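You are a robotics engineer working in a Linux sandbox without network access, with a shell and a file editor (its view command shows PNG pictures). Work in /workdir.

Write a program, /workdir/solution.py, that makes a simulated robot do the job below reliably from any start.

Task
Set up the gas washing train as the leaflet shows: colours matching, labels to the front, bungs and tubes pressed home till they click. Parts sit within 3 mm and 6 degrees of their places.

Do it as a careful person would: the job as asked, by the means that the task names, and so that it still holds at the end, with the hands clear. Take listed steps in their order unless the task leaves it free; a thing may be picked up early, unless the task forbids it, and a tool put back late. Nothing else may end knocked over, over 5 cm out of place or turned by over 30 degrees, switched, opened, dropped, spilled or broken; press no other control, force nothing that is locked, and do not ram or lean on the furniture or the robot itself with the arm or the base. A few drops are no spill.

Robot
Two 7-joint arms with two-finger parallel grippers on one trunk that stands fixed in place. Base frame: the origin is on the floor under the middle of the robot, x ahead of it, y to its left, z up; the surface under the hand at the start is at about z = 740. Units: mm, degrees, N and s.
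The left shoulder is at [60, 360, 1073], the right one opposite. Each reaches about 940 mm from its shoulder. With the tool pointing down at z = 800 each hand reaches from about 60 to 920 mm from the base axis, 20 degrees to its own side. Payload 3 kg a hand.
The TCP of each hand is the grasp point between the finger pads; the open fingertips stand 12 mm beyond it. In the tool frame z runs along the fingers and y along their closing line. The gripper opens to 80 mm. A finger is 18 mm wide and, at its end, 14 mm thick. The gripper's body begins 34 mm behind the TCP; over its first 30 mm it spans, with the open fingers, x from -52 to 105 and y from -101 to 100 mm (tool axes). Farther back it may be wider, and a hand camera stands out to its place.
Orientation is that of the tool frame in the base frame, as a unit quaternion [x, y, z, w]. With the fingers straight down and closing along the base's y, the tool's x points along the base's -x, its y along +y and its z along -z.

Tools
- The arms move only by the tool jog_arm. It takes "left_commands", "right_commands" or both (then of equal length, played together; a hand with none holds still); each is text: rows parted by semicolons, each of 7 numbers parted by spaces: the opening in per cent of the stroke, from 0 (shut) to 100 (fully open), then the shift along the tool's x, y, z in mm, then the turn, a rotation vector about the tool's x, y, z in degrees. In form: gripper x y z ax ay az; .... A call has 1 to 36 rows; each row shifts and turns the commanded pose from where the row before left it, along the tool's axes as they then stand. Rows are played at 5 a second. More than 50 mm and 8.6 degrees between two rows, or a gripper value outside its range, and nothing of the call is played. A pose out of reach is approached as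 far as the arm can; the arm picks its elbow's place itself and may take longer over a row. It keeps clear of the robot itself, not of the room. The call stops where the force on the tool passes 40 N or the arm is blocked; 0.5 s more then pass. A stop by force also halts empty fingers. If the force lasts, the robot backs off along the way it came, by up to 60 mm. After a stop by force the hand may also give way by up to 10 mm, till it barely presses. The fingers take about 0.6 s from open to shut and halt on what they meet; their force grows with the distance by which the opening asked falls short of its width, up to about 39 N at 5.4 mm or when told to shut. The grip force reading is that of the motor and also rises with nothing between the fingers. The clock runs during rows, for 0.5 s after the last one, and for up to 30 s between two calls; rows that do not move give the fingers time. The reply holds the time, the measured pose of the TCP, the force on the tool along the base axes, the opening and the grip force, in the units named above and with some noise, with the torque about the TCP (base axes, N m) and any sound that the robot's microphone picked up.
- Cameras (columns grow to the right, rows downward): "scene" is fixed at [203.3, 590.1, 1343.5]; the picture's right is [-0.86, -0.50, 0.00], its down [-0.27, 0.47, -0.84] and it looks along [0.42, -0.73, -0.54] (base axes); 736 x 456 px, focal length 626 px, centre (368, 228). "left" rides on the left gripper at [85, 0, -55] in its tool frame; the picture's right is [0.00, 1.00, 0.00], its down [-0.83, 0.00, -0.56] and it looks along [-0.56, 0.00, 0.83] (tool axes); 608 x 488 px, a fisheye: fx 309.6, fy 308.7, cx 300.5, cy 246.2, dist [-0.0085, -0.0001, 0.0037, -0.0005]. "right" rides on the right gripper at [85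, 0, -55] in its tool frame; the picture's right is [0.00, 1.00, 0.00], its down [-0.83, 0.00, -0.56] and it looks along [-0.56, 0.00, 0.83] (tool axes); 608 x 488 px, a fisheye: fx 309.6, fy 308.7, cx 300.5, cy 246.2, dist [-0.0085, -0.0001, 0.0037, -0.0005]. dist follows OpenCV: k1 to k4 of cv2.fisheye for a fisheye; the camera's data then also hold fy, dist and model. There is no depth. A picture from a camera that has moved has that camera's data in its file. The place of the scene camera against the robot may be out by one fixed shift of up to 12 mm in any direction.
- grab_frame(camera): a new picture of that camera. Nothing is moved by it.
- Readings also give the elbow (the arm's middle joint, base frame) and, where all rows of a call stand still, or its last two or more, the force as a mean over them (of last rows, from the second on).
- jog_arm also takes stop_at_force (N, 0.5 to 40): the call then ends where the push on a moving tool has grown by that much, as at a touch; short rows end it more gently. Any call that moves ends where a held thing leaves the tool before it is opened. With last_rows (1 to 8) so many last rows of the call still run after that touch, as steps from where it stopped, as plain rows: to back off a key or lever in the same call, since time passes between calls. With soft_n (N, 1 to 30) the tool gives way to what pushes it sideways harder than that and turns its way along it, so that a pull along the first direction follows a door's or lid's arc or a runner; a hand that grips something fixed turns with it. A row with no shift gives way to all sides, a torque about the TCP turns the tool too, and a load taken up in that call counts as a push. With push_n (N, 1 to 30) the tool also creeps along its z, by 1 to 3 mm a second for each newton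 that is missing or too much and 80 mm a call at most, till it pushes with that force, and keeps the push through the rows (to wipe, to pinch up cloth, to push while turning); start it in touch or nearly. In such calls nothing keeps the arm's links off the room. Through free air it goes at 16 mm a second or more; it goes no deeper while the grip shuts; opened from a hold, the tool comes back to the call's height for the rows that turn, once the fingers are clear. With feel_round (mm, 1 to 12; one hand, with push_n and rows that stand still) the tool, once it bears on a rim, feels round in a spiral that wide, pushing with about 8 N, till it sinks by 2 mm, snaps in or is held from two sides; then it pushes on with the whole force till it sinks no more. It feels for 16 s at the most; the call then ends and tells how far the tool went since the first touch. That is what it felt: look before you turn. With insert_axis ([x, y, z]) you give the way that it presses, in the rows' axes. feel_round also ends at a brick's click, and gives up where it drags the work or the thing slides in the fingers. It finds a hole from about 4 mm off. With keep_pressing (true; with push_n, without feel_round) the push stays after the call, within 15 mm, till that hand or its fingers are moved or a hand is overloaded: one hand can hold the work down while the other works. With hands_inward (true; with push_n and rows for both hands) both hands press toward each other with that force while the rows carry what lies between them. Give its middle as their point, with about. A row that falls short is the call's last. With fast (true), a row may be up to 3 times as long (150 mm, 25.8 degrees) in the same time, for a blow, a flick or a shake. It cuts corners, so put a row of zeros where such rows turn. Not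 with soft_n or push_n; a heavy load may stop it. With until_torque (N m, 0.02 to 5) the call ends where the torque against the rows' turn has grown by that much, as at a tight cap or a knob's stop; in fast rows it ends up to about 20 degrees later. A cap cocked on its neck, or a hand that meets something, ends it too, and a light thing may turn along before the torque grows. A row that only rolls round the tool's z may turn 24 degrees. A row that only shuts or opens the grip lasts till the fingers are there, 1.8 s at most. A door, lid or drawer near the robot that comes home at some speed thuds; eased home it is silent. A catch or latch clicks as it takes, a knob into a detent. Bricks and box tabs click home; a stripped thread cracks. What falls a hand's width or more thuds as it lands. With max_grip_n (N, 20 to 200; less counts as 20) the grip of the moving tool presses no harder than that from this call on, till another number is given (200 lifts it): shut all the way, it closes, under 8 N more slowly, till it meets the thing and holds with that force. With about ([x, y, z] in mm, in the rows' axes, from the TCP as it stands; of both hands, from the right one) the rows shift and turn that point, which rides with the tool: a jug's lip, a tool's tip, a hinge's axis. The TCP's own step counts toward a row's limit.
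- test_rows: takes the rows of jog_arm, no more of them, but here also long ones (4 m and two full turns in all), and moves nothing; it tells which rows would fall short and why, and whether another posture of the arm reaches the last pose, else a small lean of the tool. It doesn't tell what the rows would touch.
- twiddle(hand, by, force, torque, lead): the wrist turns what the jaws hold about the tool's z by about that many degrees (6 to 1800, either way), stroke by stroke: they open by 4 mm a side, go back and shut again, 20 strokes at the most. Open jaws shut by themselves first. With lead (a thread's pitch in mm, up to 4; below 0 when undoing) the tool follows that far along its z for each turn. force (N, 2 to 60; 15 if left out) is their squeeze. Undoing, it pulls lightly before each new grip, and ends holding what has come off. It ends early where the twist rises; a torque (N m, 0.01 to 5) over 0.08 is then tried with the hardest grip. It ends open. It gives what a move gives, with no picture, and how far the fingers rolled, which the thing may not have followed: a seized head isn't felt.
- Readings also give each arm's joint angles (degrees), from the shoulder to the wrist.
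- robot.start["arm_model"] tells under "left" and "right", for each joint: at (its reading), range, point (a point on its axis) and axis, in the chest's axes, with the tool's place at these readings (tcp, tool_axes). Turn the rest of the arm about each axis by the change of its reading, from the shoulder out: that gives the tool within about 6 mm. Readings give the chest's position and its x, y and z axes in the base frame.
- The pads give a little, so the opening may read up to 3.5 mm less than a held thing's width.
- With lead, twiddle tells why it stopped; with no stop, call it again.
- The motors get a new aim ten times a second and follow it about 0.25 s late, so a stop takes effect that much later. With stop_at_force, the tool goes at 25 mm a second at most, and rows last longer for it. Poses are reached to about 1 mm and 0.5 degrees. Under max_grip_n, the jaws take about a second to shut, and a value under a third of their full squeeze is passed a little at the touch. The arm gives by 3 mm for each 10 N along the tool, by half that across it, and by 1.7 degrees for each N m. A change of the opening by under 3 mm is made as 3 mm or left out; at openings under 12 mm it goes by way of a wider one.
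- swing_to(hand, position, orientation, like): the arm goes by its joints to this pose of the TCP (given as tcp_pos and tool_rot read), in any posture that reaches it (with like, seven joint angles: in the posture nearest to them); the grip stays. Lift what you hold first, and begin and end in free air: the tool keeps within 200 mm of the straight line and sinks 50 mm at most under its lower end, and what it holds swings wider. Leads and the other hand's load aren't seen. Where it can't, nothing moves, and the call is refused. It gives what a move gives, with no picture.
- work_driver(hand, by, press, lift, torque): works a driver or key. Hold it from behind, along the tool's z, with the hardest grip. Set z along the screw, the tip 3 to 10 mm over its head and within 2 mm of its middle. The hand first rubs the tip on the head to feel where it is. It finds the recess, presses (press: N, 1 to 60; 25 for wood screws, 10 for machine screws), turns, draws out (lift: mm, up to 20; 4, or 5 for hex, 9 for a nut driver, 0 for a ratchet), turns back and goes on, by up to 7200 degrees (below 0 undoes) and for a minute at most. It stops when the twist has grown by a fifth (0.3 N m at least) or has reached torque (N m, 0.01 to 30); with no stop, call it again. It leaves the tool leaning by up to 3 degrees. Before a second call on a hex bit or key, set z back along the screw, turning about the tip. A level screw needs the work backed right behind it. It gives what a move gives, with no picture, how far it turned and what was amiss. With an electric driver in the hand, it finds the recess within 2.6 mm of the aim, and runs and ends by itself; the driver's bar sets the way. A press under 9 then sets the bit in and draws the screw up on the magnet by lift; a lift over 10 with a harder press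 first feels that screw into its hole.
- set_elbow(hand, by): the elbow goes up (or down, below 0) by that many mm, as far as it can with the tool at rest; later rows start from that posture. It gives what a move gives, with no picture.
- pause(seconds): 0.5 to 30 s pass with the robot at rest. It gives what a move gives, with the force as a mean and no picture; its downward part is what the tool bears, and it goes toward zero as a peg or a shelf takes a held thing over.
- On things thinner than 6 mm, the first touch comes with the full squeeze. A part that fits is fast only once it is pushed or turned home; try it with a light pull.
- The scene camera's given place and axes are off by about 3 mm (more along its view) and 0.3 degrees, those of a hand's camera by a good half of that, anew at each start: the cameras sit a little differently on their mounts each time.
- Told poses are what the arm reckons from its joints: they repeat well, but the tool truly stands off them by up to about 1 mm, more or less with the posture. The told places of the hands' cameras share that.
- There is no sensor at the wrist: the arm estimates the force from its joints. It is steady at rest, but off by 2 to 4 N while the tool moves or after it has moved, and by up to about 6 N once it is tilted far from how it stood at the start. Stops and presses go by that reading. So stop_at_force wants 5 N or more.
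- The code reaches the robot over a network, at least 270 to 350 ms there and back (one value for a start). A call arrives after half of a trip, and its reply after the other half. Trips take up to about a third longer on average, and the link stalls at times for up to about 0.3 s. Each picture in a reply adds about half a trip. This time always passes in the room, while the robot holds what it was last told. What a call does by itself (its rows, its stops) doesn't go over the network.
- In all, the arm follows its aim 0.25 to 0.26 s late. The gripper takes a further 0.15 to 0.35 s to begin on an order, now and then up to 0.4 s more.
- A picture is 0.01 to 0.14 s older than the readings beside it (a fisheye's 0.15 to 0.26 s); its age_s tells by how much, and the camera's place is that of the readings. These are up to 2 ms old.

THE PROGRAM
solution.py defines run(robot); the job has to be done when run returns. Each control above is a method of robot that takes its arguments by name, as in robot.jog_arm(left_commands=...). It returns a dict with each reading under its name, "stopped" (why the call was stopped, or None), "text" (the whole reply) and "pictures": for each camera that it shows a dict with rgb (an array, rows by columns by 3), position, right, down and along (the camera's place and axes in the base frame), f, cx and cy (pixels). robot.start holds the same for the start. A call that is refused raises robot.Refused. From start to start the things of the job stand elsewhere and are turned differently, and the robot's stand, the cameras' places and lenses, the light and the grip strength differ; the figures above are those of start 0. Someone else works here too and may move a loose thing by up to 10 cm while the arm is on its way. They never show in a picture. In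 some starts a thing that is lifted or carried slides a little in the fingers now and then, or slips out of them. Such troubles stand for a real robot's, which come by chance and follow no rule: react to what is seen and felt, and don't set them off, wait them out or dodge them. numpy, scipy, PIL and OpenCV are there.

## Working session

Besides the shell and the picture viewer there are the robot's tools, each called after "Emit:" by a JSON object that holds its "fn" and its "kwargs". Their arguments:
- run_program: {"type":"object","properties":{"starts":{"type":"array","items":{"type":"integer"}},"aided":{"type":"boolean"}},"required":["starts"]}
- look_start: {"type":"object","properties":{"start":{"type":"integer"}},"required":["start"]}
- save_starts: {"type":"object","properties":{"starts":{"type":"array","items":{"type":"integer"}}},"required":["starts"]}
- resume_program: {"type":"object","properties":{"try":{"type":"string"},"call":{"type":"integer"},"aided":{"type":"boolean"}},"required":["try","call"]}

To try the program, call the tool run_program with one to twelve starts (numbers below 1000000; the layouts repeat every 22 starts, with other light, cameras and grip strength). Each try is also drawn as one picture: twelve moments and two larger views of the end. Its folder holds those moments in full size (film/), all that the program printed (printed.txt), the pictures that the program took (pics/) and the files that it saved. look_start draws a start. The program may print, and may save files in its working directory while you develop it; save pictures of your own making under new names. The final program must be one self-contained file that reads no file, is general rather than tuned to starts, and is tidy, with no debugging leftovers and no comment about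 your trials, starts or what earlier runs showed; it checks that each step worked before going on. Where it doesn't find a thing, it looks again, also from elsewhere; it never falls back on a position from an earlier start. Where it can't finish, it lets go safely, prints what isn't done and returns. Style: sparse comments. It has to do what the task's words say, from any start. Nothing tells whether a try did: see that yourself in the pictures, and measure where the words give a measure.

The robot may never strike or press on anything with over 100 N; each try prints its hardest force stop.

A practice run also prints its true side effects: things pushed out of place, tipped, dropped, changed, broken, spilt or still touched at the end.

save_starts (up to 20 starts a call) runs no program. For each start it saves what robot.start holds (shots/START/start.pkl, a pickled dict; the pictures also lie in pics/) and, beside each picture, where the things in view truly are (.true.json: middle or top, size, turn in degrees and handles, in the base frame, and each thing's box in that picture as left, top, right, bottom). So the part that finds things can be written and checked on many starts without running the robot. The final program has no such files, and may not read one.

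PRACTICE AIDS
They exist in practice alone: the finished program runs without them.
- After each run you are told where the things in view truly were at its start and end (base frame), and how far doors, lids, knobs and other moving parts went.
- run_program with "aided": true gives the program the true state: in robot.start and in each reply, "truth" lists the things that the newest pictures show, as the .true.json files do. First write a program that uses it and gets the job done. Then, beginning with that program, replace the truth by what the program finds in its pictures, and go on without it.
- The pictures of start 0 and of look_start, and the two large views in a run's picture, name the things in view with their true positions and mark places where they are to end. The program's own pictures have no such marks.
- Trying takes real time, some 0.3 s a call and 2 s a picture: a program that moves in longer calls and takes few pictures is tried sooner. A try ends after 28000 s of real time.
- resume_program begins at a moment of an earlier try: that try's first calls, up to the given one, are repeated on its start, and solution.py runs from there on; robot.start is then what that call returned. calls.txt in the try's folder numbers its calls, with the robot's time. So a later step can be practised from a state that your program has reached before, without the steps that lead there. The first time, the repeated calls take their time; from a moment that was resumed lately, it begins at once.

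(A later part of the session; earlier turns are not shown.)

View /workdir/view/m.png

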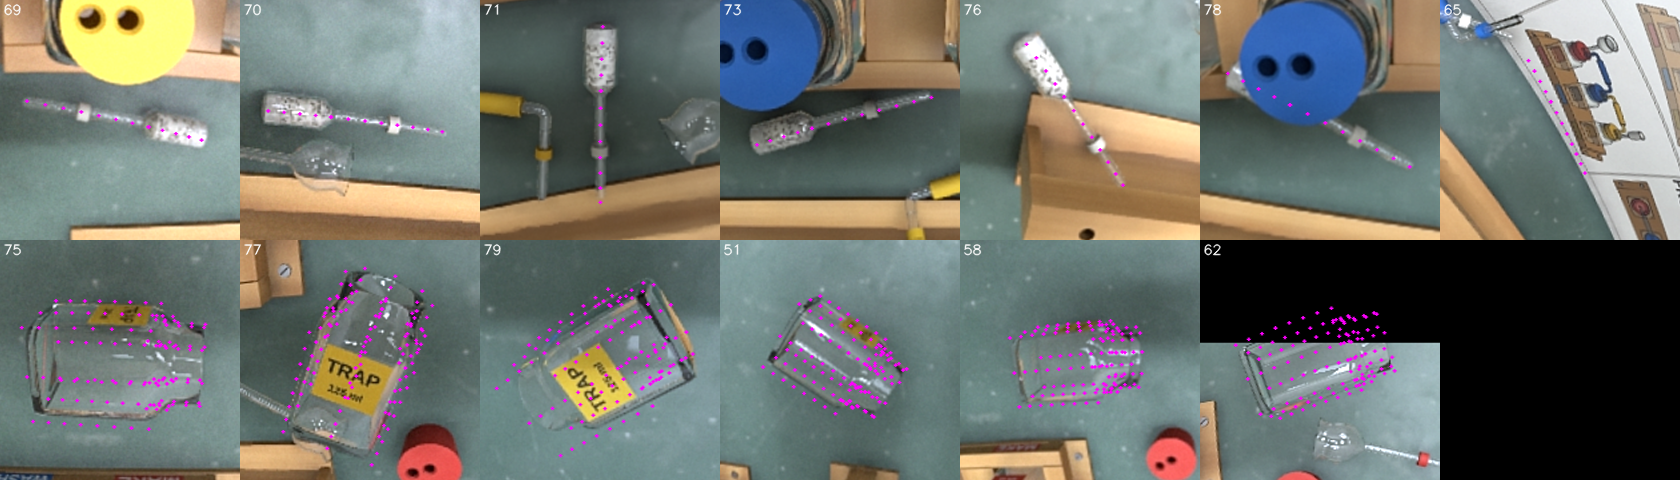

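```bash
cd /workdir; wc -l src/*.py dev/*.py; cat build
```

```text
   112 src/a_base.py
   260 src/b_camera.py
   221 src/c_arm.py
   141 src/d_find.py
   477 src/e_parts.py
   304 src/f_plan.py
   353 src/g_job.py
    47 dev/cam.py
    31 dev/collect.py
    15 dev/drop.py
    11 dev/e1.py
    29 dev/e2.py
    18 dev/e3.py
    28 dev/e4.py
    37 dev/e5.py
    19 dev/e6.py
    27 dev/e7.py
    43 dev/fall.py
    77 dev/hook.py
    57 dev/lib0.py
    45 dev/map.py
    13 dev/mont.py
    12 dev/ov.py
    39 dev/padmean.py
    10 dev/pr.py
    29 dev/rp.py
    11 dev/st.py
     9 dev/stop.py
    41 dev/sv.py
    33 dev/t1.py
    30 dev/t10.py
    19 dev/t11.py
    40 dev/t12.py
    17 dev/t13.py
    28 dev/t14.py
    23 dev/t15.py
    11 dev/t16.py
    10 dev/t17.py
    14 dev/t18.py
    14 dev/t19.py
    19 dev/t2.py
    14 dev/t20.py
     9 dev/t21.py
    12 dev/t22.py
     9 dev/t23.py
    14 dev/t24.py
    20 dev/t25.py
     9 dev/t26.py
    16 dev/t27.py
     9 dev/t28.py
    16 dev/t3.py
     6 dev/t30.py
    14 dev/t31.py
    31 dev/t4.py
    17 dev/t40.py
    18 dev/t5.py
    20 dev/t6.py
     7 dev/t7.py
    10 dev/t8.py
    28 dev/t9.py
    62 dev/vis0.py
     5 dev/x1.py
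  3120 total
#!/bin/bash
cd /workdir
cat src/*.py > solution.py
for f in "$@"; do cat $f >> solution.py; done
python3 -m py_compile solution.py && wc -l solution.py
```

```bash
cd /workdir; cat src/a_base.py src/b_camera.py
```

```text
"""Sets up the gas washing train: bottles, bungs, link tubes, thistle funnel, drying tube."""
import collections
import contextlib
import copy
import functools
import itertools

import cv2
import numpy as np
from scipy import ndimage
from scipy.optimize import least_squares, linear_sum_assignment
from scipy.spatial.transform import Rotation

HANDS = ("left", "right")
COLOURS = ("red", "blue", "yellow")
TABLE = 740.0
X, Y, Z = np.eye(3)


def unit(v):
    return v / np.maximum(np.linalg.norm(v, axis=-1, keepdims=True), 1e-9)


def wrap(angle, period=360.0):
    return (angle + period / 2) % period - period / 2


def heading(angle):
    return np.array([np.cos(np.radians(angle)), np.sin(np.radians(angle)), 0.0])


def bearing(v):
    return float(np.degrees(np.arctan2(v[1], v[0])))


def turn(axis, angle):
    return Rotation.from_rotvec(np.radians(angle) * np.asarray(axis, float)).as_matrix()


def rotvec(matrix):
    return np.degrees(Rotation.from_matrix(matrix).as_rotvec())


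def frame(position=(0, 0, 0), rotation=np.eye(3)):
    pose = np.eye(4)
    pose[:3, :3], pose[:3, 3] = rotation, position
    return pose


def frames(positions, rotations):
    poses = np.tile(np.eye(4), (len(positions), 1, 1))
    poses[:, :3, :3], poses[:, :3, 3] = rotations.as_matrix(), positions
    return poses


def upright(x, y, z, yaw):
    return frame((x, y, z), turn(Z, yaw))


def inverse(pose):
    return frame(-pose[:3, :3].T @ pose[:3, 3], pose[:3, :3].T)


def apply(pose, points):
    return np.asarray(points, float) @ pose[:3, :3].T + pose[:3, 3]


def carried(poses, points):
    """The points at each of the poses."""
    return points @ poses[:, :3, :3].transpose(0, 2, 1) + poses[:, None, :3, 3]


def shifted(pose, offset):
    return frame(pose[:3, 3] + offset, pose[:3, :3])


def raised(poses, height):
    poses = np.array(poses)
    poses[..., 2, 3] += height
    return poses


def nudged(pose, x):
    """The pose moved by x[:3] and turned by the rotation vector x[3:], in its own axes."""
    return pose @ frame(x[:3], Rotation.from_rotvec(np.radians(x[3:6])).as_matrix())


def gap(a, b):
    """Distance and angle between two poses."""
    return np.linalg.norm(a[:3, 3] - b[:3, 3]), np.linalg.norm(rotvec(a[:3, :3].T @ b[:3, :3]))


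def lean(pose):
    return float(np.degrees(np.arccos(np.clip(pose[2, 2], -1, 1))))


def plate(points, half_x, half_y, corner=0.0):
    """Signed distance in the plane from a rectangle with round corners."""
    x, y = np.abs(points[..., 0]) - half_x + corner, np.abs(points[..., 1]) - half_y + corner
    return np.hypot(np.maximum(x, 0), np.maximum(y, 0)) + np.minimum(np.maximum(x, y), 0) - corner


def solid(centre, half, corner=0.0, rotation=np.eye(3)):
    """A box whose upright edges are rounded: a cylinder, if they are rounded all the way."""
    return frame(centre, rotation), np.array(half, float), corner


def distance(shape, points):
    pose, half, corner = shape
    local = (points - pose[:3, 3]) @ pose[:3, :3]
    flat, high = plate(local, half[0], half[1], corner), np.abs(local[..., 2]) - half[2]
    return np.hypot(np.maximum(flat, 0), np.maximum(high, 0)) + np.minimum(np.maximum(flat, high), 0)


# ---------------------------------------------------------------- pictures

DOWN = np.diag([-1.0, 1.0, -1.0])
MOUNT = frame((85, 0, -55), turn(Y, -34.18) @ np.array([Y, -X, Z]).T)
STRENGTHS = {"redness": (1, -1, 0), "blueness": (-1, 0, 1), "yellowness": (0.5, 0.5, -1), "warmth": (1, 0, -1),
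             "red fill": (0, -1, 0), "blue fill": (-1, 0, 0), "yellow fill": (0, 0, -1), "white fill": (0, 0, 1)}
TINTS = {"red tint": (1, 0.4), "blue tint": (-0.5, 0.5), "yellow tint": (0, -1), "white tint": (-0.5, 0.5)}
TABLE_RGB = np.array([94.0, 111.0, 106.0])


def sample(image, pixels):
    flat = np.asarray(pixels, np.float32).reshape(-1, 2)
    flat = np.pad(flat, ((0, -len(flat) % 256), (0, 0))).reshape(-1, 256, 2)
    values = cv2.remap(image, flat, None, cv2.INTER_LINEAR, borderMode=cv2.BORDER_REPLICATE)
    values = values.reshape((-1,) + image.shape[2:])[:int(np.prod(pixels.shape[:-1]))]
    return values.reshape(pixels.shape[:-1] + image.shape[2:])


def white_balance(pictures):
    """Gains that give the bench, which fills most of these pictures, its usual tint."""
    bench = np.median(np.concatenate([p["rgb"][30:330, 120:480].reshape(-1, 3) for p in pictures]), 0)
    return TABLE_RGB / bench


class View:
    """A hand camera's picture with the camera's pose."""

    def __init__(self, picture, pose, opening=80.0, balance=np.ones(3), hand=None, mount=MOUNT):
        self.rgb = (picture["rgb"] * balance).astype(np.float32)
        self.pose, self.eye, self.opening, self.hand = pose, pose[:3, 3], opening, hand
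        self.focal = np.array([picture["f"], picture["fy"]])
        self.centre = np.array([picture["cx"], picture["cy"]]) - 0.5
        self.dist = np.asarray(picture["dist"], float)
        self.free = self.free_mask(inverse(mount))
        self.channels = {}

    def stretch(self, angle):
        k, a = self.dist, angle * angle
        return 1 + a * (k[0] + a * (k[1] + a * (k[2] + a * k[3])))

    def pixels(self, d):
        r = np.hypot(d[..., 0], d[..., 1]) + 1e-9
        angle = np.minimum(np.arctan2(r, d[..., 2]), 1.6)
        return self.centre + self.focal * d[..., :2] * (angle * self.stretch(angle) / r)[..., None]

    def project(self, points):
        return self.pixels((np.asarray(points, float) - self.eye) @ self.pose[:3, :3])

    def rays(self, pixels):
        xy = (np.asarray(pixels, float) - self.centre) / self.focal
        r = np.linalg.norm(xy, axis=-1, keepdims=True) + 1e-9
        angle = r / self.stretch(r / self.stretch(r))
        return np.concatenate([xy / r * np.sin(angle), np.cos(angle)], -1) @ self.pose[:3, :3].T

    def on_level(self, pixels, z):
        d = self.rays(pixels)
        return self.eye + d * ((z - self.eye[2]) / np.minimum(d[..., 2], -1e-3))[..., None]

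    def free_mask(self, to_camera):
        """The pixels that show the room and not the gripper or the lens's dark corners."""
        h, w = self.rgb.shape[:2]
        mask = np.zeros((h, w), np.uint8)
        cv2.circle(mask, tuple(int(c) for c in self.centre), 318, 1, -1)
        edge = [(19, y, -31) for y in np.linspace(-130, 130, 15)]
        body = np.vstack([self.pixels(apply(to_camera, edge)), [(w, h), (0, h)]])
        cv2.fillPoly(mask, [body.astype(np.int32)], 0)
        for side in (-1, 1):
            for rings in (((-1, 15.5, 12.5), (-1, 16, -7)), ((7, 16, -5), (14, 29, -24), (5, 29, -36))):
                corners = [(x, side * (self.opening / 2 + y), z)
                           for *ys, z in rings for y in ys for x in (-10.5, 10.5)]
                hull = cv2.convexHull(self.pixels(apply(to_camera, corners)).astype(np.int32))
                cv2.fillConvexPoly(mask, hull, 0)
        mask[[0, 1, -2, -1]] = 0
        mask[:, [0, 1, -2, -1]] = 0
        return mask.astype(np.float32)

    def moved(self, pose):
        """The same picture with the camera's pose given in other axes."""
        view = copy.copy(self)
        view.pose, view.eye = pose, pose[:3, 3]
        return view

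    def without(self, solids):
        """The same picture with these solids masked out."""
        view = copy.copy(self)
        view.free = self.free.copy()
        for pose, half, corner in solids:
            rim = np.array([np.clip((half[0] + 2) * heading(a) * (1 if corner == half[0] else 2), -half - 2, half + 2)
                            for a in range(0, 360, 15)])
            points = apply(pose, np.vstack([rim + z * (half[2] + 1) * Z for z in np.linspace(-1, 1, 5)]))
            cv2.fillConvexPoly(view.free, cv2.convexHull(self.project(points).astype(np.int32)), 0)
        return view

    def shows(self, pixels):
        return sample(self.free, pixels) > 0.99

    def __getitem__(self, name):
        """A channel of the picture: brightness, or how much each pixel has of a colour (0 to 1)."""
        if name not in self.channels:
            self.channels[name] = channel(self.rgb, name).astype(np.float32)
        return self.channels[name]

    def warp(self, name, points):
        """A channel's values at points of the room, and which of these points are in view."""
        pixels = self.project(points)
        return sample(self.rgb if name == "rgb" else self[name], pixels), self.shows(pixels)


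def ramp(value, low, high):
    return np.clip((value - low) / (high - low), 0, 1)


def channel(rgb, name):
    """Brightness, the strength of a colour (for edges), or how surely a pixel is of a colour (0 to 1)."""
    if name == "light":
        return np.log(rgb.mean(2) + 12)
    if name == "pallor":
        return np.log(rgb[..., 2] + 12)
    if name == "whiteness":
        return np.log(rgb.min(2) + 12)
    if name == "dark":
        light = cv2.GaussianBlur(channel(rgb, "light"), (0, 0), 0.7)
        return ramp(cv2.morphologyEx(light, cv2.MORPH_BLACKHAT, np.ones((15, 15))), 0.08, 0.45)
    if name == "glint":
        pallor = cv2.GaussianBlur(channel(rgb, "pallor"), (0, 0), 1.0)
        return ramp(cv2.morphologyEx(pallor, cv2.MORPH_TOPHAT, np.ones((13, 13))), 0.03, 0.2)
    if name in STRENGTHS:
        return rgb @ np.float32(STRENGTHS[name]) / 100
    red, green, blue = np.moveaxis(np.log(cv2.GaussianBlur(rgb, (0, 0), 0.7) + 6), 2, 0)
    r, b = red - green, blue - green
    if name in TINTS:
        return TINTS[name][0] * r + TINTS[name][1] * b
    if name == "red":
        return ramp(r - 0.7 * np.abs(b), 0.05, 0.6)
    if name == "blue":
        return ramp(np.minimum(b, -r), 0.06, 0.42)
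    if name == "yellow":
        return ramp(-b - 1.5 * np.abs(r - 0.1), 0.22, 0.65)
    if name == "wood":
        return ramp(r, 0.0, 0.12) * ramp(-b, 0.05, 0.18) * ramp(-b - 1.5 * r, 0.45, 0.3) * ramp(r + b, 0.3, 0.15)
    if name == "white":
        return ramp(np.hypot(r - 0.02, b + 0.02), 0.24, 0.1)
    if name == "bench":
        return ramp(np.abs(r + 0.2), 0.14, 0.09) * ramp(np.abs(b + 0.03), 0.2, 0.13)
    bench = channel(rgb, "bench") > 0.5
    if name == "foreign":
        return ramp(np.hypot(r - np.median(r[bench]), 0.3 * (b - np.median(b[bench]))), 0.015, 0.085)
    if name == "pale":
        return channel(rgb, "white") * ramp(blue - np.median(blue[bench]), -0.1, 0.35)
    raise KeyError(name)


def floor_grid(xs, ys, z):
    return np.stack(np.broadcast_arrays(np.asarray(xs)[:, None], np.asarray(ys)[None, :], z), -1)


# ---------------------------------------------------------------- fitting outlines to edges

def segment(a, b, outward, count, trim=0.12):
    """Points along an edge, its direction, and the direction toward the brighter side."""
    a, b = np.asarray(a, float), np.asarray(b, float)
    points = a + np.linspace(trim, 1 - trim, count)[:, None] * (b - a)
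    return np.stack([points, np.tile(unit(b - a), (count, 1)), np.tile(outward, (count, 1))])


def circle(centre, radius, sign, count, start=0.0, end=360.0):
    a = np.radians(np.linspace(start, end, count, endpoint=False) + (end - start) / count / 2)
    radial = np.stack([np.cos(a), np.sin(a), 0 * a], 1)
    return np.stack([np.asarray(centre) + radius * radial, np.cross(Z, radial), sign * radial])


def bore(centre, eye, count=14):
    """The dark part of a chamfered hole in a level face as seen from the eye, darker inside."""
    outline = circle((0, 0, 0), 3.05, 1, count)
    points = outline[0] + 0.8 * (eye - centre) / (eye - centre)[2] * (1, 1, 0)
    outline[0] = centre + points * np.minimum(4.2 / np.linalg.norm(points, axis=1, keepdims=True), 1)
    return outline


def rod_outline(a, b, radius_a, radius_b, eye, count=6):
    """The silhouette of a round rod as seen from the eye, brighter inside."""
    axis = unit(b - a)
    side = unit(np.cross(axis, eye - a))
    toward = np.cross(side, axis)
    graze = np.arccos(np.clip(radius_a / ((eye - a) @ toward), 0, 0.99))
    lines = [segment(a + radius_a * n, b + radius_b * n, -n, count)
             for n in (np.cos(graze) * toward + k * np.sin(graze) * side for k in (-1, 1))]
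    for end, radius, out in ((a, radius_a, -axis), (b, radius_b, axis)):
        sweep = np.linspace(-0.8, 0.8, count)[:, None]
        angle = np.pi - sweep * (np.pi - graze) if (eye - end) @ out > 0 else sweep * graze
        radial = np.cos(angle) * toward + np.sin(angle) * side
        lines.append(np.stack([end + radius * radial, np.cross(axis, radial), -unit(radial + out)]))
    return np.concatenate(lines, 1)


def placed(outline, pose):
    return np.stack([apply(pose, outline[0]), outline[1] @ pose[:3, :3].T, outline[2] @ pose[:3, :3].T])


def find_edges(view, name, outline, reach, floor, masked=True):
    """For each outline point, the strongest rise of a channel across it, within reach pixels."""
    points, tangent, outward = outline
    at = view.project(points)
    along = unit(view.project(points + 0.2 * tangent) - at)
    normal = np.stack([-along[:, 1], along[:, 0]], 1)
    normal *= np.sign(((view.project(points + 0.2 * outward) - at) * normal).sum(1))[:, None]
    steps = np.arange(-reach - 1, reach + 1.01, 0.5)
    line = at[:, None] + steps[None, :, None] * normal[:, None]
    profile = sum(sample(view[name], line + w * along[:, None]) for w in (-1, 0, 1)) / 3
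    slope = 2 * ndimage.gaussian_filter1d(profile, 1.6, axis=1, order=1)
    best = (slope * np.exp(-0.35 * (steps / reach) ** 2))[:, 2:-2].argmax(1) + 2
    low, peak, high = (slope[np.arange(len(at)), best + k] for k in (-1, 0, 1))
    offset = steps[best] + 0.5 * np.clip(0.5 * (low - high) / np.minimum(low - 2 * peak + high, -1e-9), -1, 1)
    seen = (view.shows(at) if masked else np.ones(len(at), bool)) & np.isfinite(floor)
    good = seen & (peak > floor) & (peak >= 0.97 * np.maximum(low, high))
    return at + offset[:, None] * normal, normal, good, seen


def fit_outline(views, outlines, start, spread, reaches=(8, 4, 2)):
    """Adjusts the numbers x till outlines(x, view), a list of (channel, floor, outline), lie on edges.

    Returns x and the share of the points in view that ended on an edge."""
    def forgive_strays(z):
        on_edge = np.arange(len(z)) < len(z) - len(start)
        return np.where(on_edge, [np.log1p(z), 1 / (1 + z), -1 / (1 + z) ** 2], [z, 1 + 0 * z, 0 * z])

    x, share = np.array(start, float), 0.0
    for reach in reaches:
        found = [[find_edges(v, name, outline, reach, floor, v.hand is not None)
                  for name, floor, outline in outlines(x, v)] for v in views]

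        def misfit(x):
            parts = [((view.project(outline[0][good]) - at[good]) * normal[good]).sum(1)
                     for view, edges in zip(views, found)
                     for (_, _, outline), (at, normal, good, _) in zip(outlines(x, view), edges)]
            return np.concatenate(parts + [0.3 * (x - start) / spread])

        result = least_squares(misfit, x, loss=forgive_strays, f_scale=max(0.4, reach / 5), max_nfev=12)
        seen = sum(edge[3].sum() for edges in found for edge in edges)
        x, share = result.x, (np.abs(result.fun[:-len(x)]) < 0.9).sum() / max(seen, 12)
    return x, share


def calibrate_mount(pictures, opening):
    """The camera's true place on the gripper, from where the black finger pads lie in its pictures."""
    a, b, c, d, e, f = np.array([(8.8, 9.12, 9.72), (8.8, -0.8, 9.39), (8.8, 9.4, -5.43), (8.8, 8.1, -5.83),
                                 (-8.8, 8.42, -5.44), (-8.8, 0.1, -5.47)]) + opening / 2 * Y
    pad = np.concatenate([segment(a, b, Z, 8, 0.15), segment(a, c, Y, 12, 0.15),
                          segment(d, e, Y, 12, 0.15), segment(e, f, -X, 6, 0.15)], 1)
    pads = np.concatenate([pad, pad * (1, -1, 1)], 1)

    def mount(x):
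        return nudged(MOUNT, (x[0], x[1], x[2], 0, 0, x[3]))

    x, share = fit_outline([View(p, MOUNT) for p in pictures],
                           lambda x, _: [("light", 0.04, placed(pads, MOUNT @ inverse(mount(x))))],
                           np.zeros(4), np.array([5, 5, 5, 0.3]), (14, 8, 4, 2))
    return mount(x) if share > 0.6 else MOUNT
```

```bash
cd /workdir; cat src/c_arm.py src/d_find.py
```

```text
# ---------------------------------------------------------------- arms

def tool_rotation(yaw, tilt=(0.0, 0.0, 0.0)):
    """Fingers down, turned by yaw about the vertical, then tilted by a level rotation vector."""
    return Rotation.from_rotvec(np.radians(tilt)).as_matrix() @ turn(Z, yaw) @ DOWN


def yaw_and_tilt(rotation):
    axis = np.cross(-Z, rotation[:, 2])
    tilt = unit(axis) * np.degrees(np.arctan2(np.linalg.norm(axis), -rotation[2, 2]))
    return bearing(Rotation.from_rotvec(-np.radians(tilt)).as_matrix() @ -rotation[:, 0]), tilt


def between(a, b, step, laps=0):
    """Poses from a (left out) to b, no farther apart than step, with laps extra whole turns of the wrist."""
    (yaw0, tilt0), (yaw1, tilt1) = yaw_and_tilt(a[:3, :3]), yaw_and_tilt(b[:3, :3])
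    spin, shift = wrap(yaw1 - yaw0) + 360 * laps, b[:3, 3] - a[:3, 3]
    count = int(np.ceil(max(np.linalg.norm(shift) / step, (abs(spin) + np.linalg.norm(tilt1 - tilt0)) / 8.0, 1)))
    return [frame(a[:3, 3] + s * shift, tool_rotation(yaw0 + s * spin, tilt0 + s * (tilt1 - tilt0)))
            for s in np.arange(1, count + 1) / count]


def through(corners, step):
    return [pose for a, b in zip(corners, corners[1:]) for pose in between(a, b, step)]


class Kinematics:
    def __init__(self, model, chest):
        self.zero = np.array(model["at"])
        self.low, self.high = (np.array(model["range"]) + (5, -5)).T
        self.low[[3, 5]] = 30, 6  # a straight elbow or wrist is singular
        self.points = apply(chest, model["point"])
        self.axes = unit(np.array(model["axis"]) @ chest[:3, :3].T)
        self.tool = chest @ frame(model["tcp"], Rotation.from_matrix(np.array(model["tool_axes"]).T).as_matrix())
        self.shoulder = self.points[0]

    def forward(self, q):
        """Tool poses, joint points and joint axes for rows of joint angles."""
        change = np.radians(q - self.zero)
        rotation, origin = np.tile(np.eye(3), (len(q), 1, 1)), np.zeros((len(q), 3))
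        points, axes = np.empty((2, len(q), 7, 3))
        for j, (point, axis) in enumerate(zip(self.points, self.axes)):
            points[:, j], axes[:, j] = origin + rotation @ point, rotation @ axis
            k, a = np.cross(np.eye(3), axis), change[:, j, None, None]
            rotation = rotation @ (np.eye(3) + np.sin(a) * k + (1 - np.cos(a)) * (k @ k))
            origin = points[:, j] - rotation @ point
        poses = np.tile(np.eye(4), (len(q), 1, 1))
        poses[:, :3, :3], poses[:, :3, 3] = rotation @ self.tool[:3, :3], origin + rotation @ self.tool[:3, 3]
        return poses, points, axes

    def seeds(self, poses):
        wrist = poses[:, :3, 3] - 200 * poses[:, :3, 2] - self.shoulder
        q = np.tile([0.0, 25, 0, 105, 0, 50, 0], (len(poses), 1))
        q[:, 0] = np.degrees(np.arctan2(wrist[:, 1], wrist[:, 0])) * self.axes[0, 2]
        now = self.forward(q)[0]
        left = np.einsum("nji,njk->nik", now[:, :3, :3], poses[:, :3, :3])
        spin = np.degrees(np.arctan2(left[:, 1, 0] - left[:, 0, 1], left[:, 0, 0] + left[:, 1, 1]))
        middle = (self.low[6] + self.high[6]) / 2
        q[:, 6] = middle + wrap(spin * np.sign(self.axes[6] @ self.tool[:3, 2]) - middle)
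        return q

    def step(self, poses, q, wish):
        """Joint angles nearer to the poses by the least change from the wished one, and how far off q was."""
        now, points, axes = self.forward(q)
        spin = Rotation.from_matrix(poses[:, :3, :3] @ now[:, :3, :3].transpose(0, 2, 1)).as_rotvec()
        error = np.hstack([(poses[:, :3, 3] - now[:, :3, 3]) / 300, spin])
        jac = np.concatenate([np.cross(axes, now[:, None, :3, 3] - points) / 300, axes], 2).transpose(0, 2, 1)
        need = error - np.einsum("nij,nj->ni", jac, wish)
        gram = jac @ jac.transpose(0, 2, 1) + 1e-3 * np.eye(6)
        move = wish + np.einsum("nij,ni->nj", jac, np.linalg.solve(gram, need[..., None])[..., 0])
        move /= np.maximum(np.abs(move).max(1, keepdims=True) / 0.35, 1)
        return np.clip(q + np.degrees(move), self.low, self.high), np.linalg.norm(error, axis=1)

    def solve(self, poses, q=None, rounds=22):
        """Joint angles with the elbow up for each pose, and how awkward they are (inf: out of reach)."""
        poses = np.asarray(poses)
        q = self.seeds(poses) if q is None else np.array(q, float)
        for k in range(rounds):
            q, error = self.step(poses, q, np.radians(q) * (0, 0, -0.3, 0, 0, 0, 0) * (k < rounds - 4))
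        margin = np.minimum(q - self.low, self.high - q)
        cost = (ramp(margin, np.array([15, 15, 15, 22, 15, 18, 12]), 0) ** 2).sum(1) + (q[:, 4] / 90) ** 2
        return q, np.where(error < 0.004, cost, np.inf)

    def follow(self, q, path):
        """The joint angles along a path if the elbow is kept up; None if the arm can't follow it."""
        rows = [np.array(q, float)]
        for pose in path[1::2] + path[-1:]:
            q, cost = self.solve([pose], rows[-1:], 8)
            if not np.isfinite(cost[0]):
                return None
            rows.append(q[0])
        return np.array(rows)

    def drift(self, q, path):
        """The joint angles along a path as the arm picks them itself, and how far they swing the elbow sideways."""
        rows = [np.array([q], float)]
        for pose in path:
            rows.append(self.step(pose[None], rows[-1], np.zeros((1, 7)))[0])
        points = self.forward(np.vstack(rows))[1] - self.shoulder
        return np.vstack(rows), np.abs((points[:, 3] * unit(np.cross(Z, points[:, 4]))).sum(1))


class Arm:
    def __init__(self, robot, name, readings):
        self.robot, self.name, self.readings = robot, name, readings
        self.side = 1 if name == "left" else -1
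        start = robot.start
        self.kinematics = Kinematics(start["arm_model"][name],
                                     frame(start["chest position"], np.array(start["chest axes"]).T))
        self.aim = self.pose
        self.opening = 80.0 if self.width > 78 else self.width
        self.mount, self.balance, self.offsets = MOUNT, np.ones(3), []
        self.heard = ""

    @property
    def pose(self):
        rotation = Rotation.from_quat(self.readings[self.name + "_tool_rot"]).as_matrix()
        return frame(self.readings[self.name + "_tcp_pos"], rotation)

    @property
    def width(self):
        return self.readings[self.name + "_width"]

    @property
    def joints(self):
        return np.array(self.readings[self.name + "_joint angles"])

    @property
    def force(self):
        return np.array(self.readings[self.name + "_contact_force"])

    def note(self, reply):
        self.readings.update(reply)
        self.heard += " " + str(reply.get("heard") or "")
        return reply.get("stopped")

    def play(self, path, **options):
        """Moves through the poses, one a row. Returns why the move was stopped, or None."""
        for first in range(0, len(path), 36):
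            rows, poses = [], [self.aim] + path[first:first + 36]
            for a, b in zip(poses, poses[1:]):
                step = inverse(a) @ b
                values = [self.opening / 0.8, *step[:3, 3], *rotvec(step[:3, :3])]
                rows.append(" ".join(f"{v:.3f}" for v in values))
            try:
                stopped = self.note(self.robot.jog_arm(**{self.name + "_commands": ";".join(rows)}, **options))
            except self.robot.Refused as refusal:
                return str(refusal)
            self.track(poses, stopped or "push_n" in options)
            if stopped:
                return stopped
        return None

    def track(self, poses, cut_short):
        """Keeps the estimate of the commanded pose, from which the next rows start, in step with the arm."""
        now, aim = self.pose, poses[-1]
        distance, angle = gap(now, aim)
        if cut_short or distance > 3 or angle > 1.5:
            nearest = min(poses, key=lambda pose: sum(gap(pose, now)))
            self.aim = frame(now[:3, 3], (nearest if gap(nearest, now)[1] < 1 else now)[:3, :3])
        elif gap(poses[0], aim)[0] > 1:
            error = inverse(aim) @ now
            self.aim = nudged(aim, np.r_[0.4 * error[:3, 3], 0.15 * rotvec(error[:3, :3])])
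        else:
            self.aim = aim

    def sweep(self, path, room):
        """Plays a path through free air, raising the elbow again where it drifts aside or runs out of room."""
        while path:
            q, sway = self.kinematics.drift(self.joints, path)
            astray = (sway > 70) | ((sway > 12) & (room(q) < 0))
            count = min(max(np.argmax(np.r_[astray[1:], True]), 3), len(path))
            stopped = self.play(path[:count])
            if stopped:
                return stopped
            path = path[count:]
            if path or astray[count] or sway[count] > 45:
                self.raise_elbow()
        return None

    def raise_elbow(self):
        q, cost = self.kinematics.solve([self.aim], [self.joints])
        if np.isfinite(cost[0]):
            with contextlib.suppress(self.robot.Refused):
                self.note(self.robot.swing_to(hand=self.name, position=self.aim[:3, 3].tolist(), like=q[0].tolist(),
                                              orientation=Rotation.from_matrix(self.aim[:3, :3]).as_quat().tolist()))

    def move(self, pose, step=35.0, **options):
        return self.play(between(self.aim, pose, step), **options)

    def settle(self, pose, point):
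        """Takes out most of what is left of the error at a point of the tool's frame."""
        miss = apply(pose, point) - apply(self.pose, point)
        if np.linalg.norm(miss) > 0.6:
            self.play([shifted(self.aim, 0.7 * miss)])

    def rest(self, rows=3, **options):
        return self.play([self.aim] * rows, **options)

    def grip(self, opening, **options):
        was_holding = self.opening == 0
        self.opening = float(np.clip(opening, 0, 80))
        self.rest(3, **options)
        if was_holding and gap(self.aim, self.pose)[0] > 1:
            self.aim = frame(self.pose[:3, 3], self.aim[:3, :3])

    def picture(self):
        picture = self.robot.grab_frame(camera=self.name)["pictures"][self.name]
        u, _, vt = np.linalg.svd(np.array([picture["right"], picture["down"], picture["along"]], float).T)
        tool = frame(picture["position"], u @ vt) @ inverse(MOUNT)
        self.offsets.append(np.r_[(self.pose - tool)[:3, 3], rotvec(self.pose[:3, :3] @ tool[:3, :3].T)])
        return dict(picture, tool=tool)

    def view(self, picture=None):
        """A view whose pose agrees with the arm's readings, which stand off the pictures' data by a steady bit."""
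        picture = picture or self.picture()
        offset, tool = np.median(self.offsets, 0), picture["tool"]
        tool = frame(tool[:3, 3] + offset[:3], Rotation.from_rotvec(np.radians(offset[3:])).as_matrix() @ tool[:3, :3])
        return View(picture, tool @ self.mount, self.width, self.balance, self.name, self.mount)


# ---------------------------------------------------------------- finding things

def mosaic(views, name, points):
    """A channel at points of the room, as a mean over the views in which near ones count most."""
    total, weight = 0.0, 0.0
    for view in views:
        value, seen = view.warp(name, points)
        share = seen * (300 / np.maximum(np.linalg.norm(points - view.eye, axis=-1), 200)) ** 3
        total, weight = total + share * value, weight + share
    return (total / (weight + 0.03)).astype(np.float32)


def match(image, grid, pattern, size, yaws=(0.0,), count=1, apart=30.0):
    """The best places (score, x, y, yaw) for a pattern, which gives masks of what is on and off it."""
    step = grid[1, 0, 0] - grid[0, 0, 0]
    span = step * np.arange(-int(size / step), int(size / step) + 1)
    best, best_yaw = np.full(image.shape, -9.0), np.zeros(image.shape)
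    for yaw in yaws:
        on, off = pattern(floor_grid(span, span, 0) @ turn(Z, yaw))
        score = cv2.filter2D(image, -1, (on / on.sum() - off / off.sum()).astype(np.float32))
        best_yaw[score > best] = yaw
        best = np.maximum(best, score)
    peaks = []
    for _ in range(count):
        at = np.unravel_index(best.argmax(), best.shape)
        peaks.append((best[at], grid[at][0], grid[at][1], best_yaw[at]))
        best[np.linalg.norm(grid - grid[at], axis=-1) < apart] = -9
    return peaks


def patch(half_x, half_y, corner=0.0, band=10.0):
    def pattern(points):
        distance = plate(points, half_x, half_y, corner)
        return distance < 0, (distance > 1) & (distance < band)
    return pattern


def nearest_views(views, point, count):
    """The views that show a point from nearest."""
    showing = [v for v in views if v.shows(v.project([point]))[0]]
    return sorted(showing, key=lambda v: np.linalg.norm(v.eye - point))[:count]


def fit_level(views, outlines, pose, spread=(10, 10, 5), reaches=(8, 4, 2)):
    """Fits outlines(pose, view) by shifting the pose level and turning it about the vertical."""
    def moved(x):
        return frame(pose[:3, 3] + (x[0], x[1], 0), turn(Z, x[2]) @ pose[:3, :3])

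    x, share = fit_outline(views, lambda x, view: outlines(moved(x), view), np.zeros(3), np.array(spread), reaches)
    return moved(x), share


def rectangle(centre, half_x, half_y, sign, counts):
    corners = np.asarray(centre) + np.array([(1, -1, 0), (1, 1, 0), (-1, 1, 0), (-1, -1, 0)]) * (half_x, half_y, 0)
    return np.concatenate([segment(corners[k], corners[(k + 1) % 4], sign * out, counts[k % 2])
                           for k, out in enumerate((X, Y, -X, -Y))], 1)


def tray_outlines(pose, view):
    pockets = np.concatenate([rectangle((x, 0, 23), 25.75, 25.75, 1, (7, 7)) for x in (-90, 0, 90)], 1)
    return [("light", 0.02, placed(pockets, pose))]


def rack_outlines(pose, view):
    return [("warmth", 0.03, placed(rectangle((0, 0, 86), 168, 12, -1, (4, 30)), pose))]


class Bench:
    """What stays put: tray, rack, leaflet, side wall and whatever else stands about."""

    def __init__(self, views, tray=None):
        self.grid = grid = floor_grid(np.arange(300, 1130, 3.0), np.arange(-720, 720, 3.0), TABLE)
        self.covered = covered = self.hidden(views, grid)
        wood = covered * ramp(mosaic(views, "wood", grid), 0.2, 0.6)
        across = np.arange(-130, -50, 1.5)

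        def best(image, pattern, size, outlines=None):
            score, x, y, yaw = match(image, grid, pattern, size, across)[0]
            pose = upright(x, y, TABLE, yaw)
            if outlines:
                pose, _ = fit_level(nearest_views(views, pose[:3, 3], 5), outlines, pose, (3, 3, 2), (4, 2))
            self.sureness = min(self.sureness, score)
            return pose

        def easel(points):
            on, off = patch(210, 96, band=15)(points)
            return on & (points[..., 1] < -30), off & (points[..., 1] < -30)

        self.sureness = 1.0
        self.tray = best(wood, patch(152, 40), 175, tray_outlines) if tray is None else tray
        self.rack = best(wood * ~self.under(self.tray, 154, 41), patch(170, 30), 190, rack_outlines)
        covered[self.under(self.tray, 162, 50) | self.under(self.rack, 180, 40)] = 0
        self.leaflet = best(covered, easel, 255)
        covered[self.under(self.leaflet, 222, 200)] *= grid[self.under(self.leaflet, 222, 200)][:, 0] < self.leaflet[0, 3] - 150
        self.wall = grid[0, np.argmax(covered[35:165].mean(0) < 0.5), 1]
        covered[grid[..., 1] < self.wall + 15] = 0
        self.clutter = []

    @staticmethod
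    def hidden(views, points, grounds=("bench",)):
        """1 where no view looks past a point at one of these grounds."""
        seen = [np.prod(view.warp(ground, points), 0) for view in views for ground in grounds]
        return 1 - np.max(seen, 0).astype(np.float32)

    def under(self, pose, half_x, half_y):
        return plate(apply(inverse(pose), self.grid), half_x, half_y) < 0

    def note_clutter(self, views, parts):
        """Takes what covers the bench and is no part of the job for an obstacle."""
        covered = self.covered > 0.5
        for part in parts:
            if part.pose is not None:
                covered &= ~self.under(upright(*part.pose[:3, 3], 0), 36, 36)
        covered &= (self.grid[..., 0] > 380) & (self.grid[..., 0] < 1000) & (self.grid[..., 1] < 560)
        labels, count = ndimage.label(ndimage.binary_opening(ndimage.binary_closing(covered), np.ones((4, 4))))
        for k in range(1, count + 1):
            cells = self.grid[labels == k]
            (x, y), (length, width), yaw = cv2.minAreaRect(cells[:, :2].astype(np.float32))
            half = (length / 2 + 3, width / 2 + 3, self.height(views, cells))
            self.clutter.append(solid((x, y, TABLE), half, 0, turn(Z, yaw)))

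    def height(self, views, cells):
        """The height over these cells at which the views stop agreeing on what they see there."""
        heights = np.arange(0, 160, 10.0)
        points = cells + heights[:, None, None] * Z
        colours, seen = map(np.array, zip(*(view.warp("rgb", points) for view in nearest_views(views, cells.mean(0), 5))))
        colours = np.ma.array(np.log(colours + 12), mask=np.repeat(~seen[..., None], 3, -1))
        agreed = np.abs(colours - colours.mean(0)).max((0, 3)).filled(0) < 0.25
        count = (agreed & (self.hidden(views, points, ("bench", "wood")) > 0.5)).sum(1)
        return heights[np.argmax(np.r_[(count < 0.3 * np.maximum.accumulate(count))[:-1], True])] + 5

    def solids(self):
        tray = [solid((0, 0, 11.5), (135, 40, 11.5)), solid((0, 0, 4), (153, 40, 4))]
        rack = [solid((0, 0, 2.5), (171, 31, 2.5)), solid((0, 0, 75), (169, 12, 11)),
                solid((-164, 0, 40), (5, 12, 40)), solid((164, 0, 40), (5, 12, 40))]
        leaflet = [solid(apply(frame((0, -100, 0), turn(X, -30)), (0, 40, 155)), (211, 40, 155), 0, turn(X, -30))]
        groups = ((self.tray, tray), (self.rack, rack), (self.leaflet, leaflet),
                  (np.eye(4), [solid((600, self.wall - 200, 1000), (900, 200, 900))] + self.clutter))
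        return [(pose @ own, half, corner) for pose, shapes in groups for own, half, corner in shapes]
```

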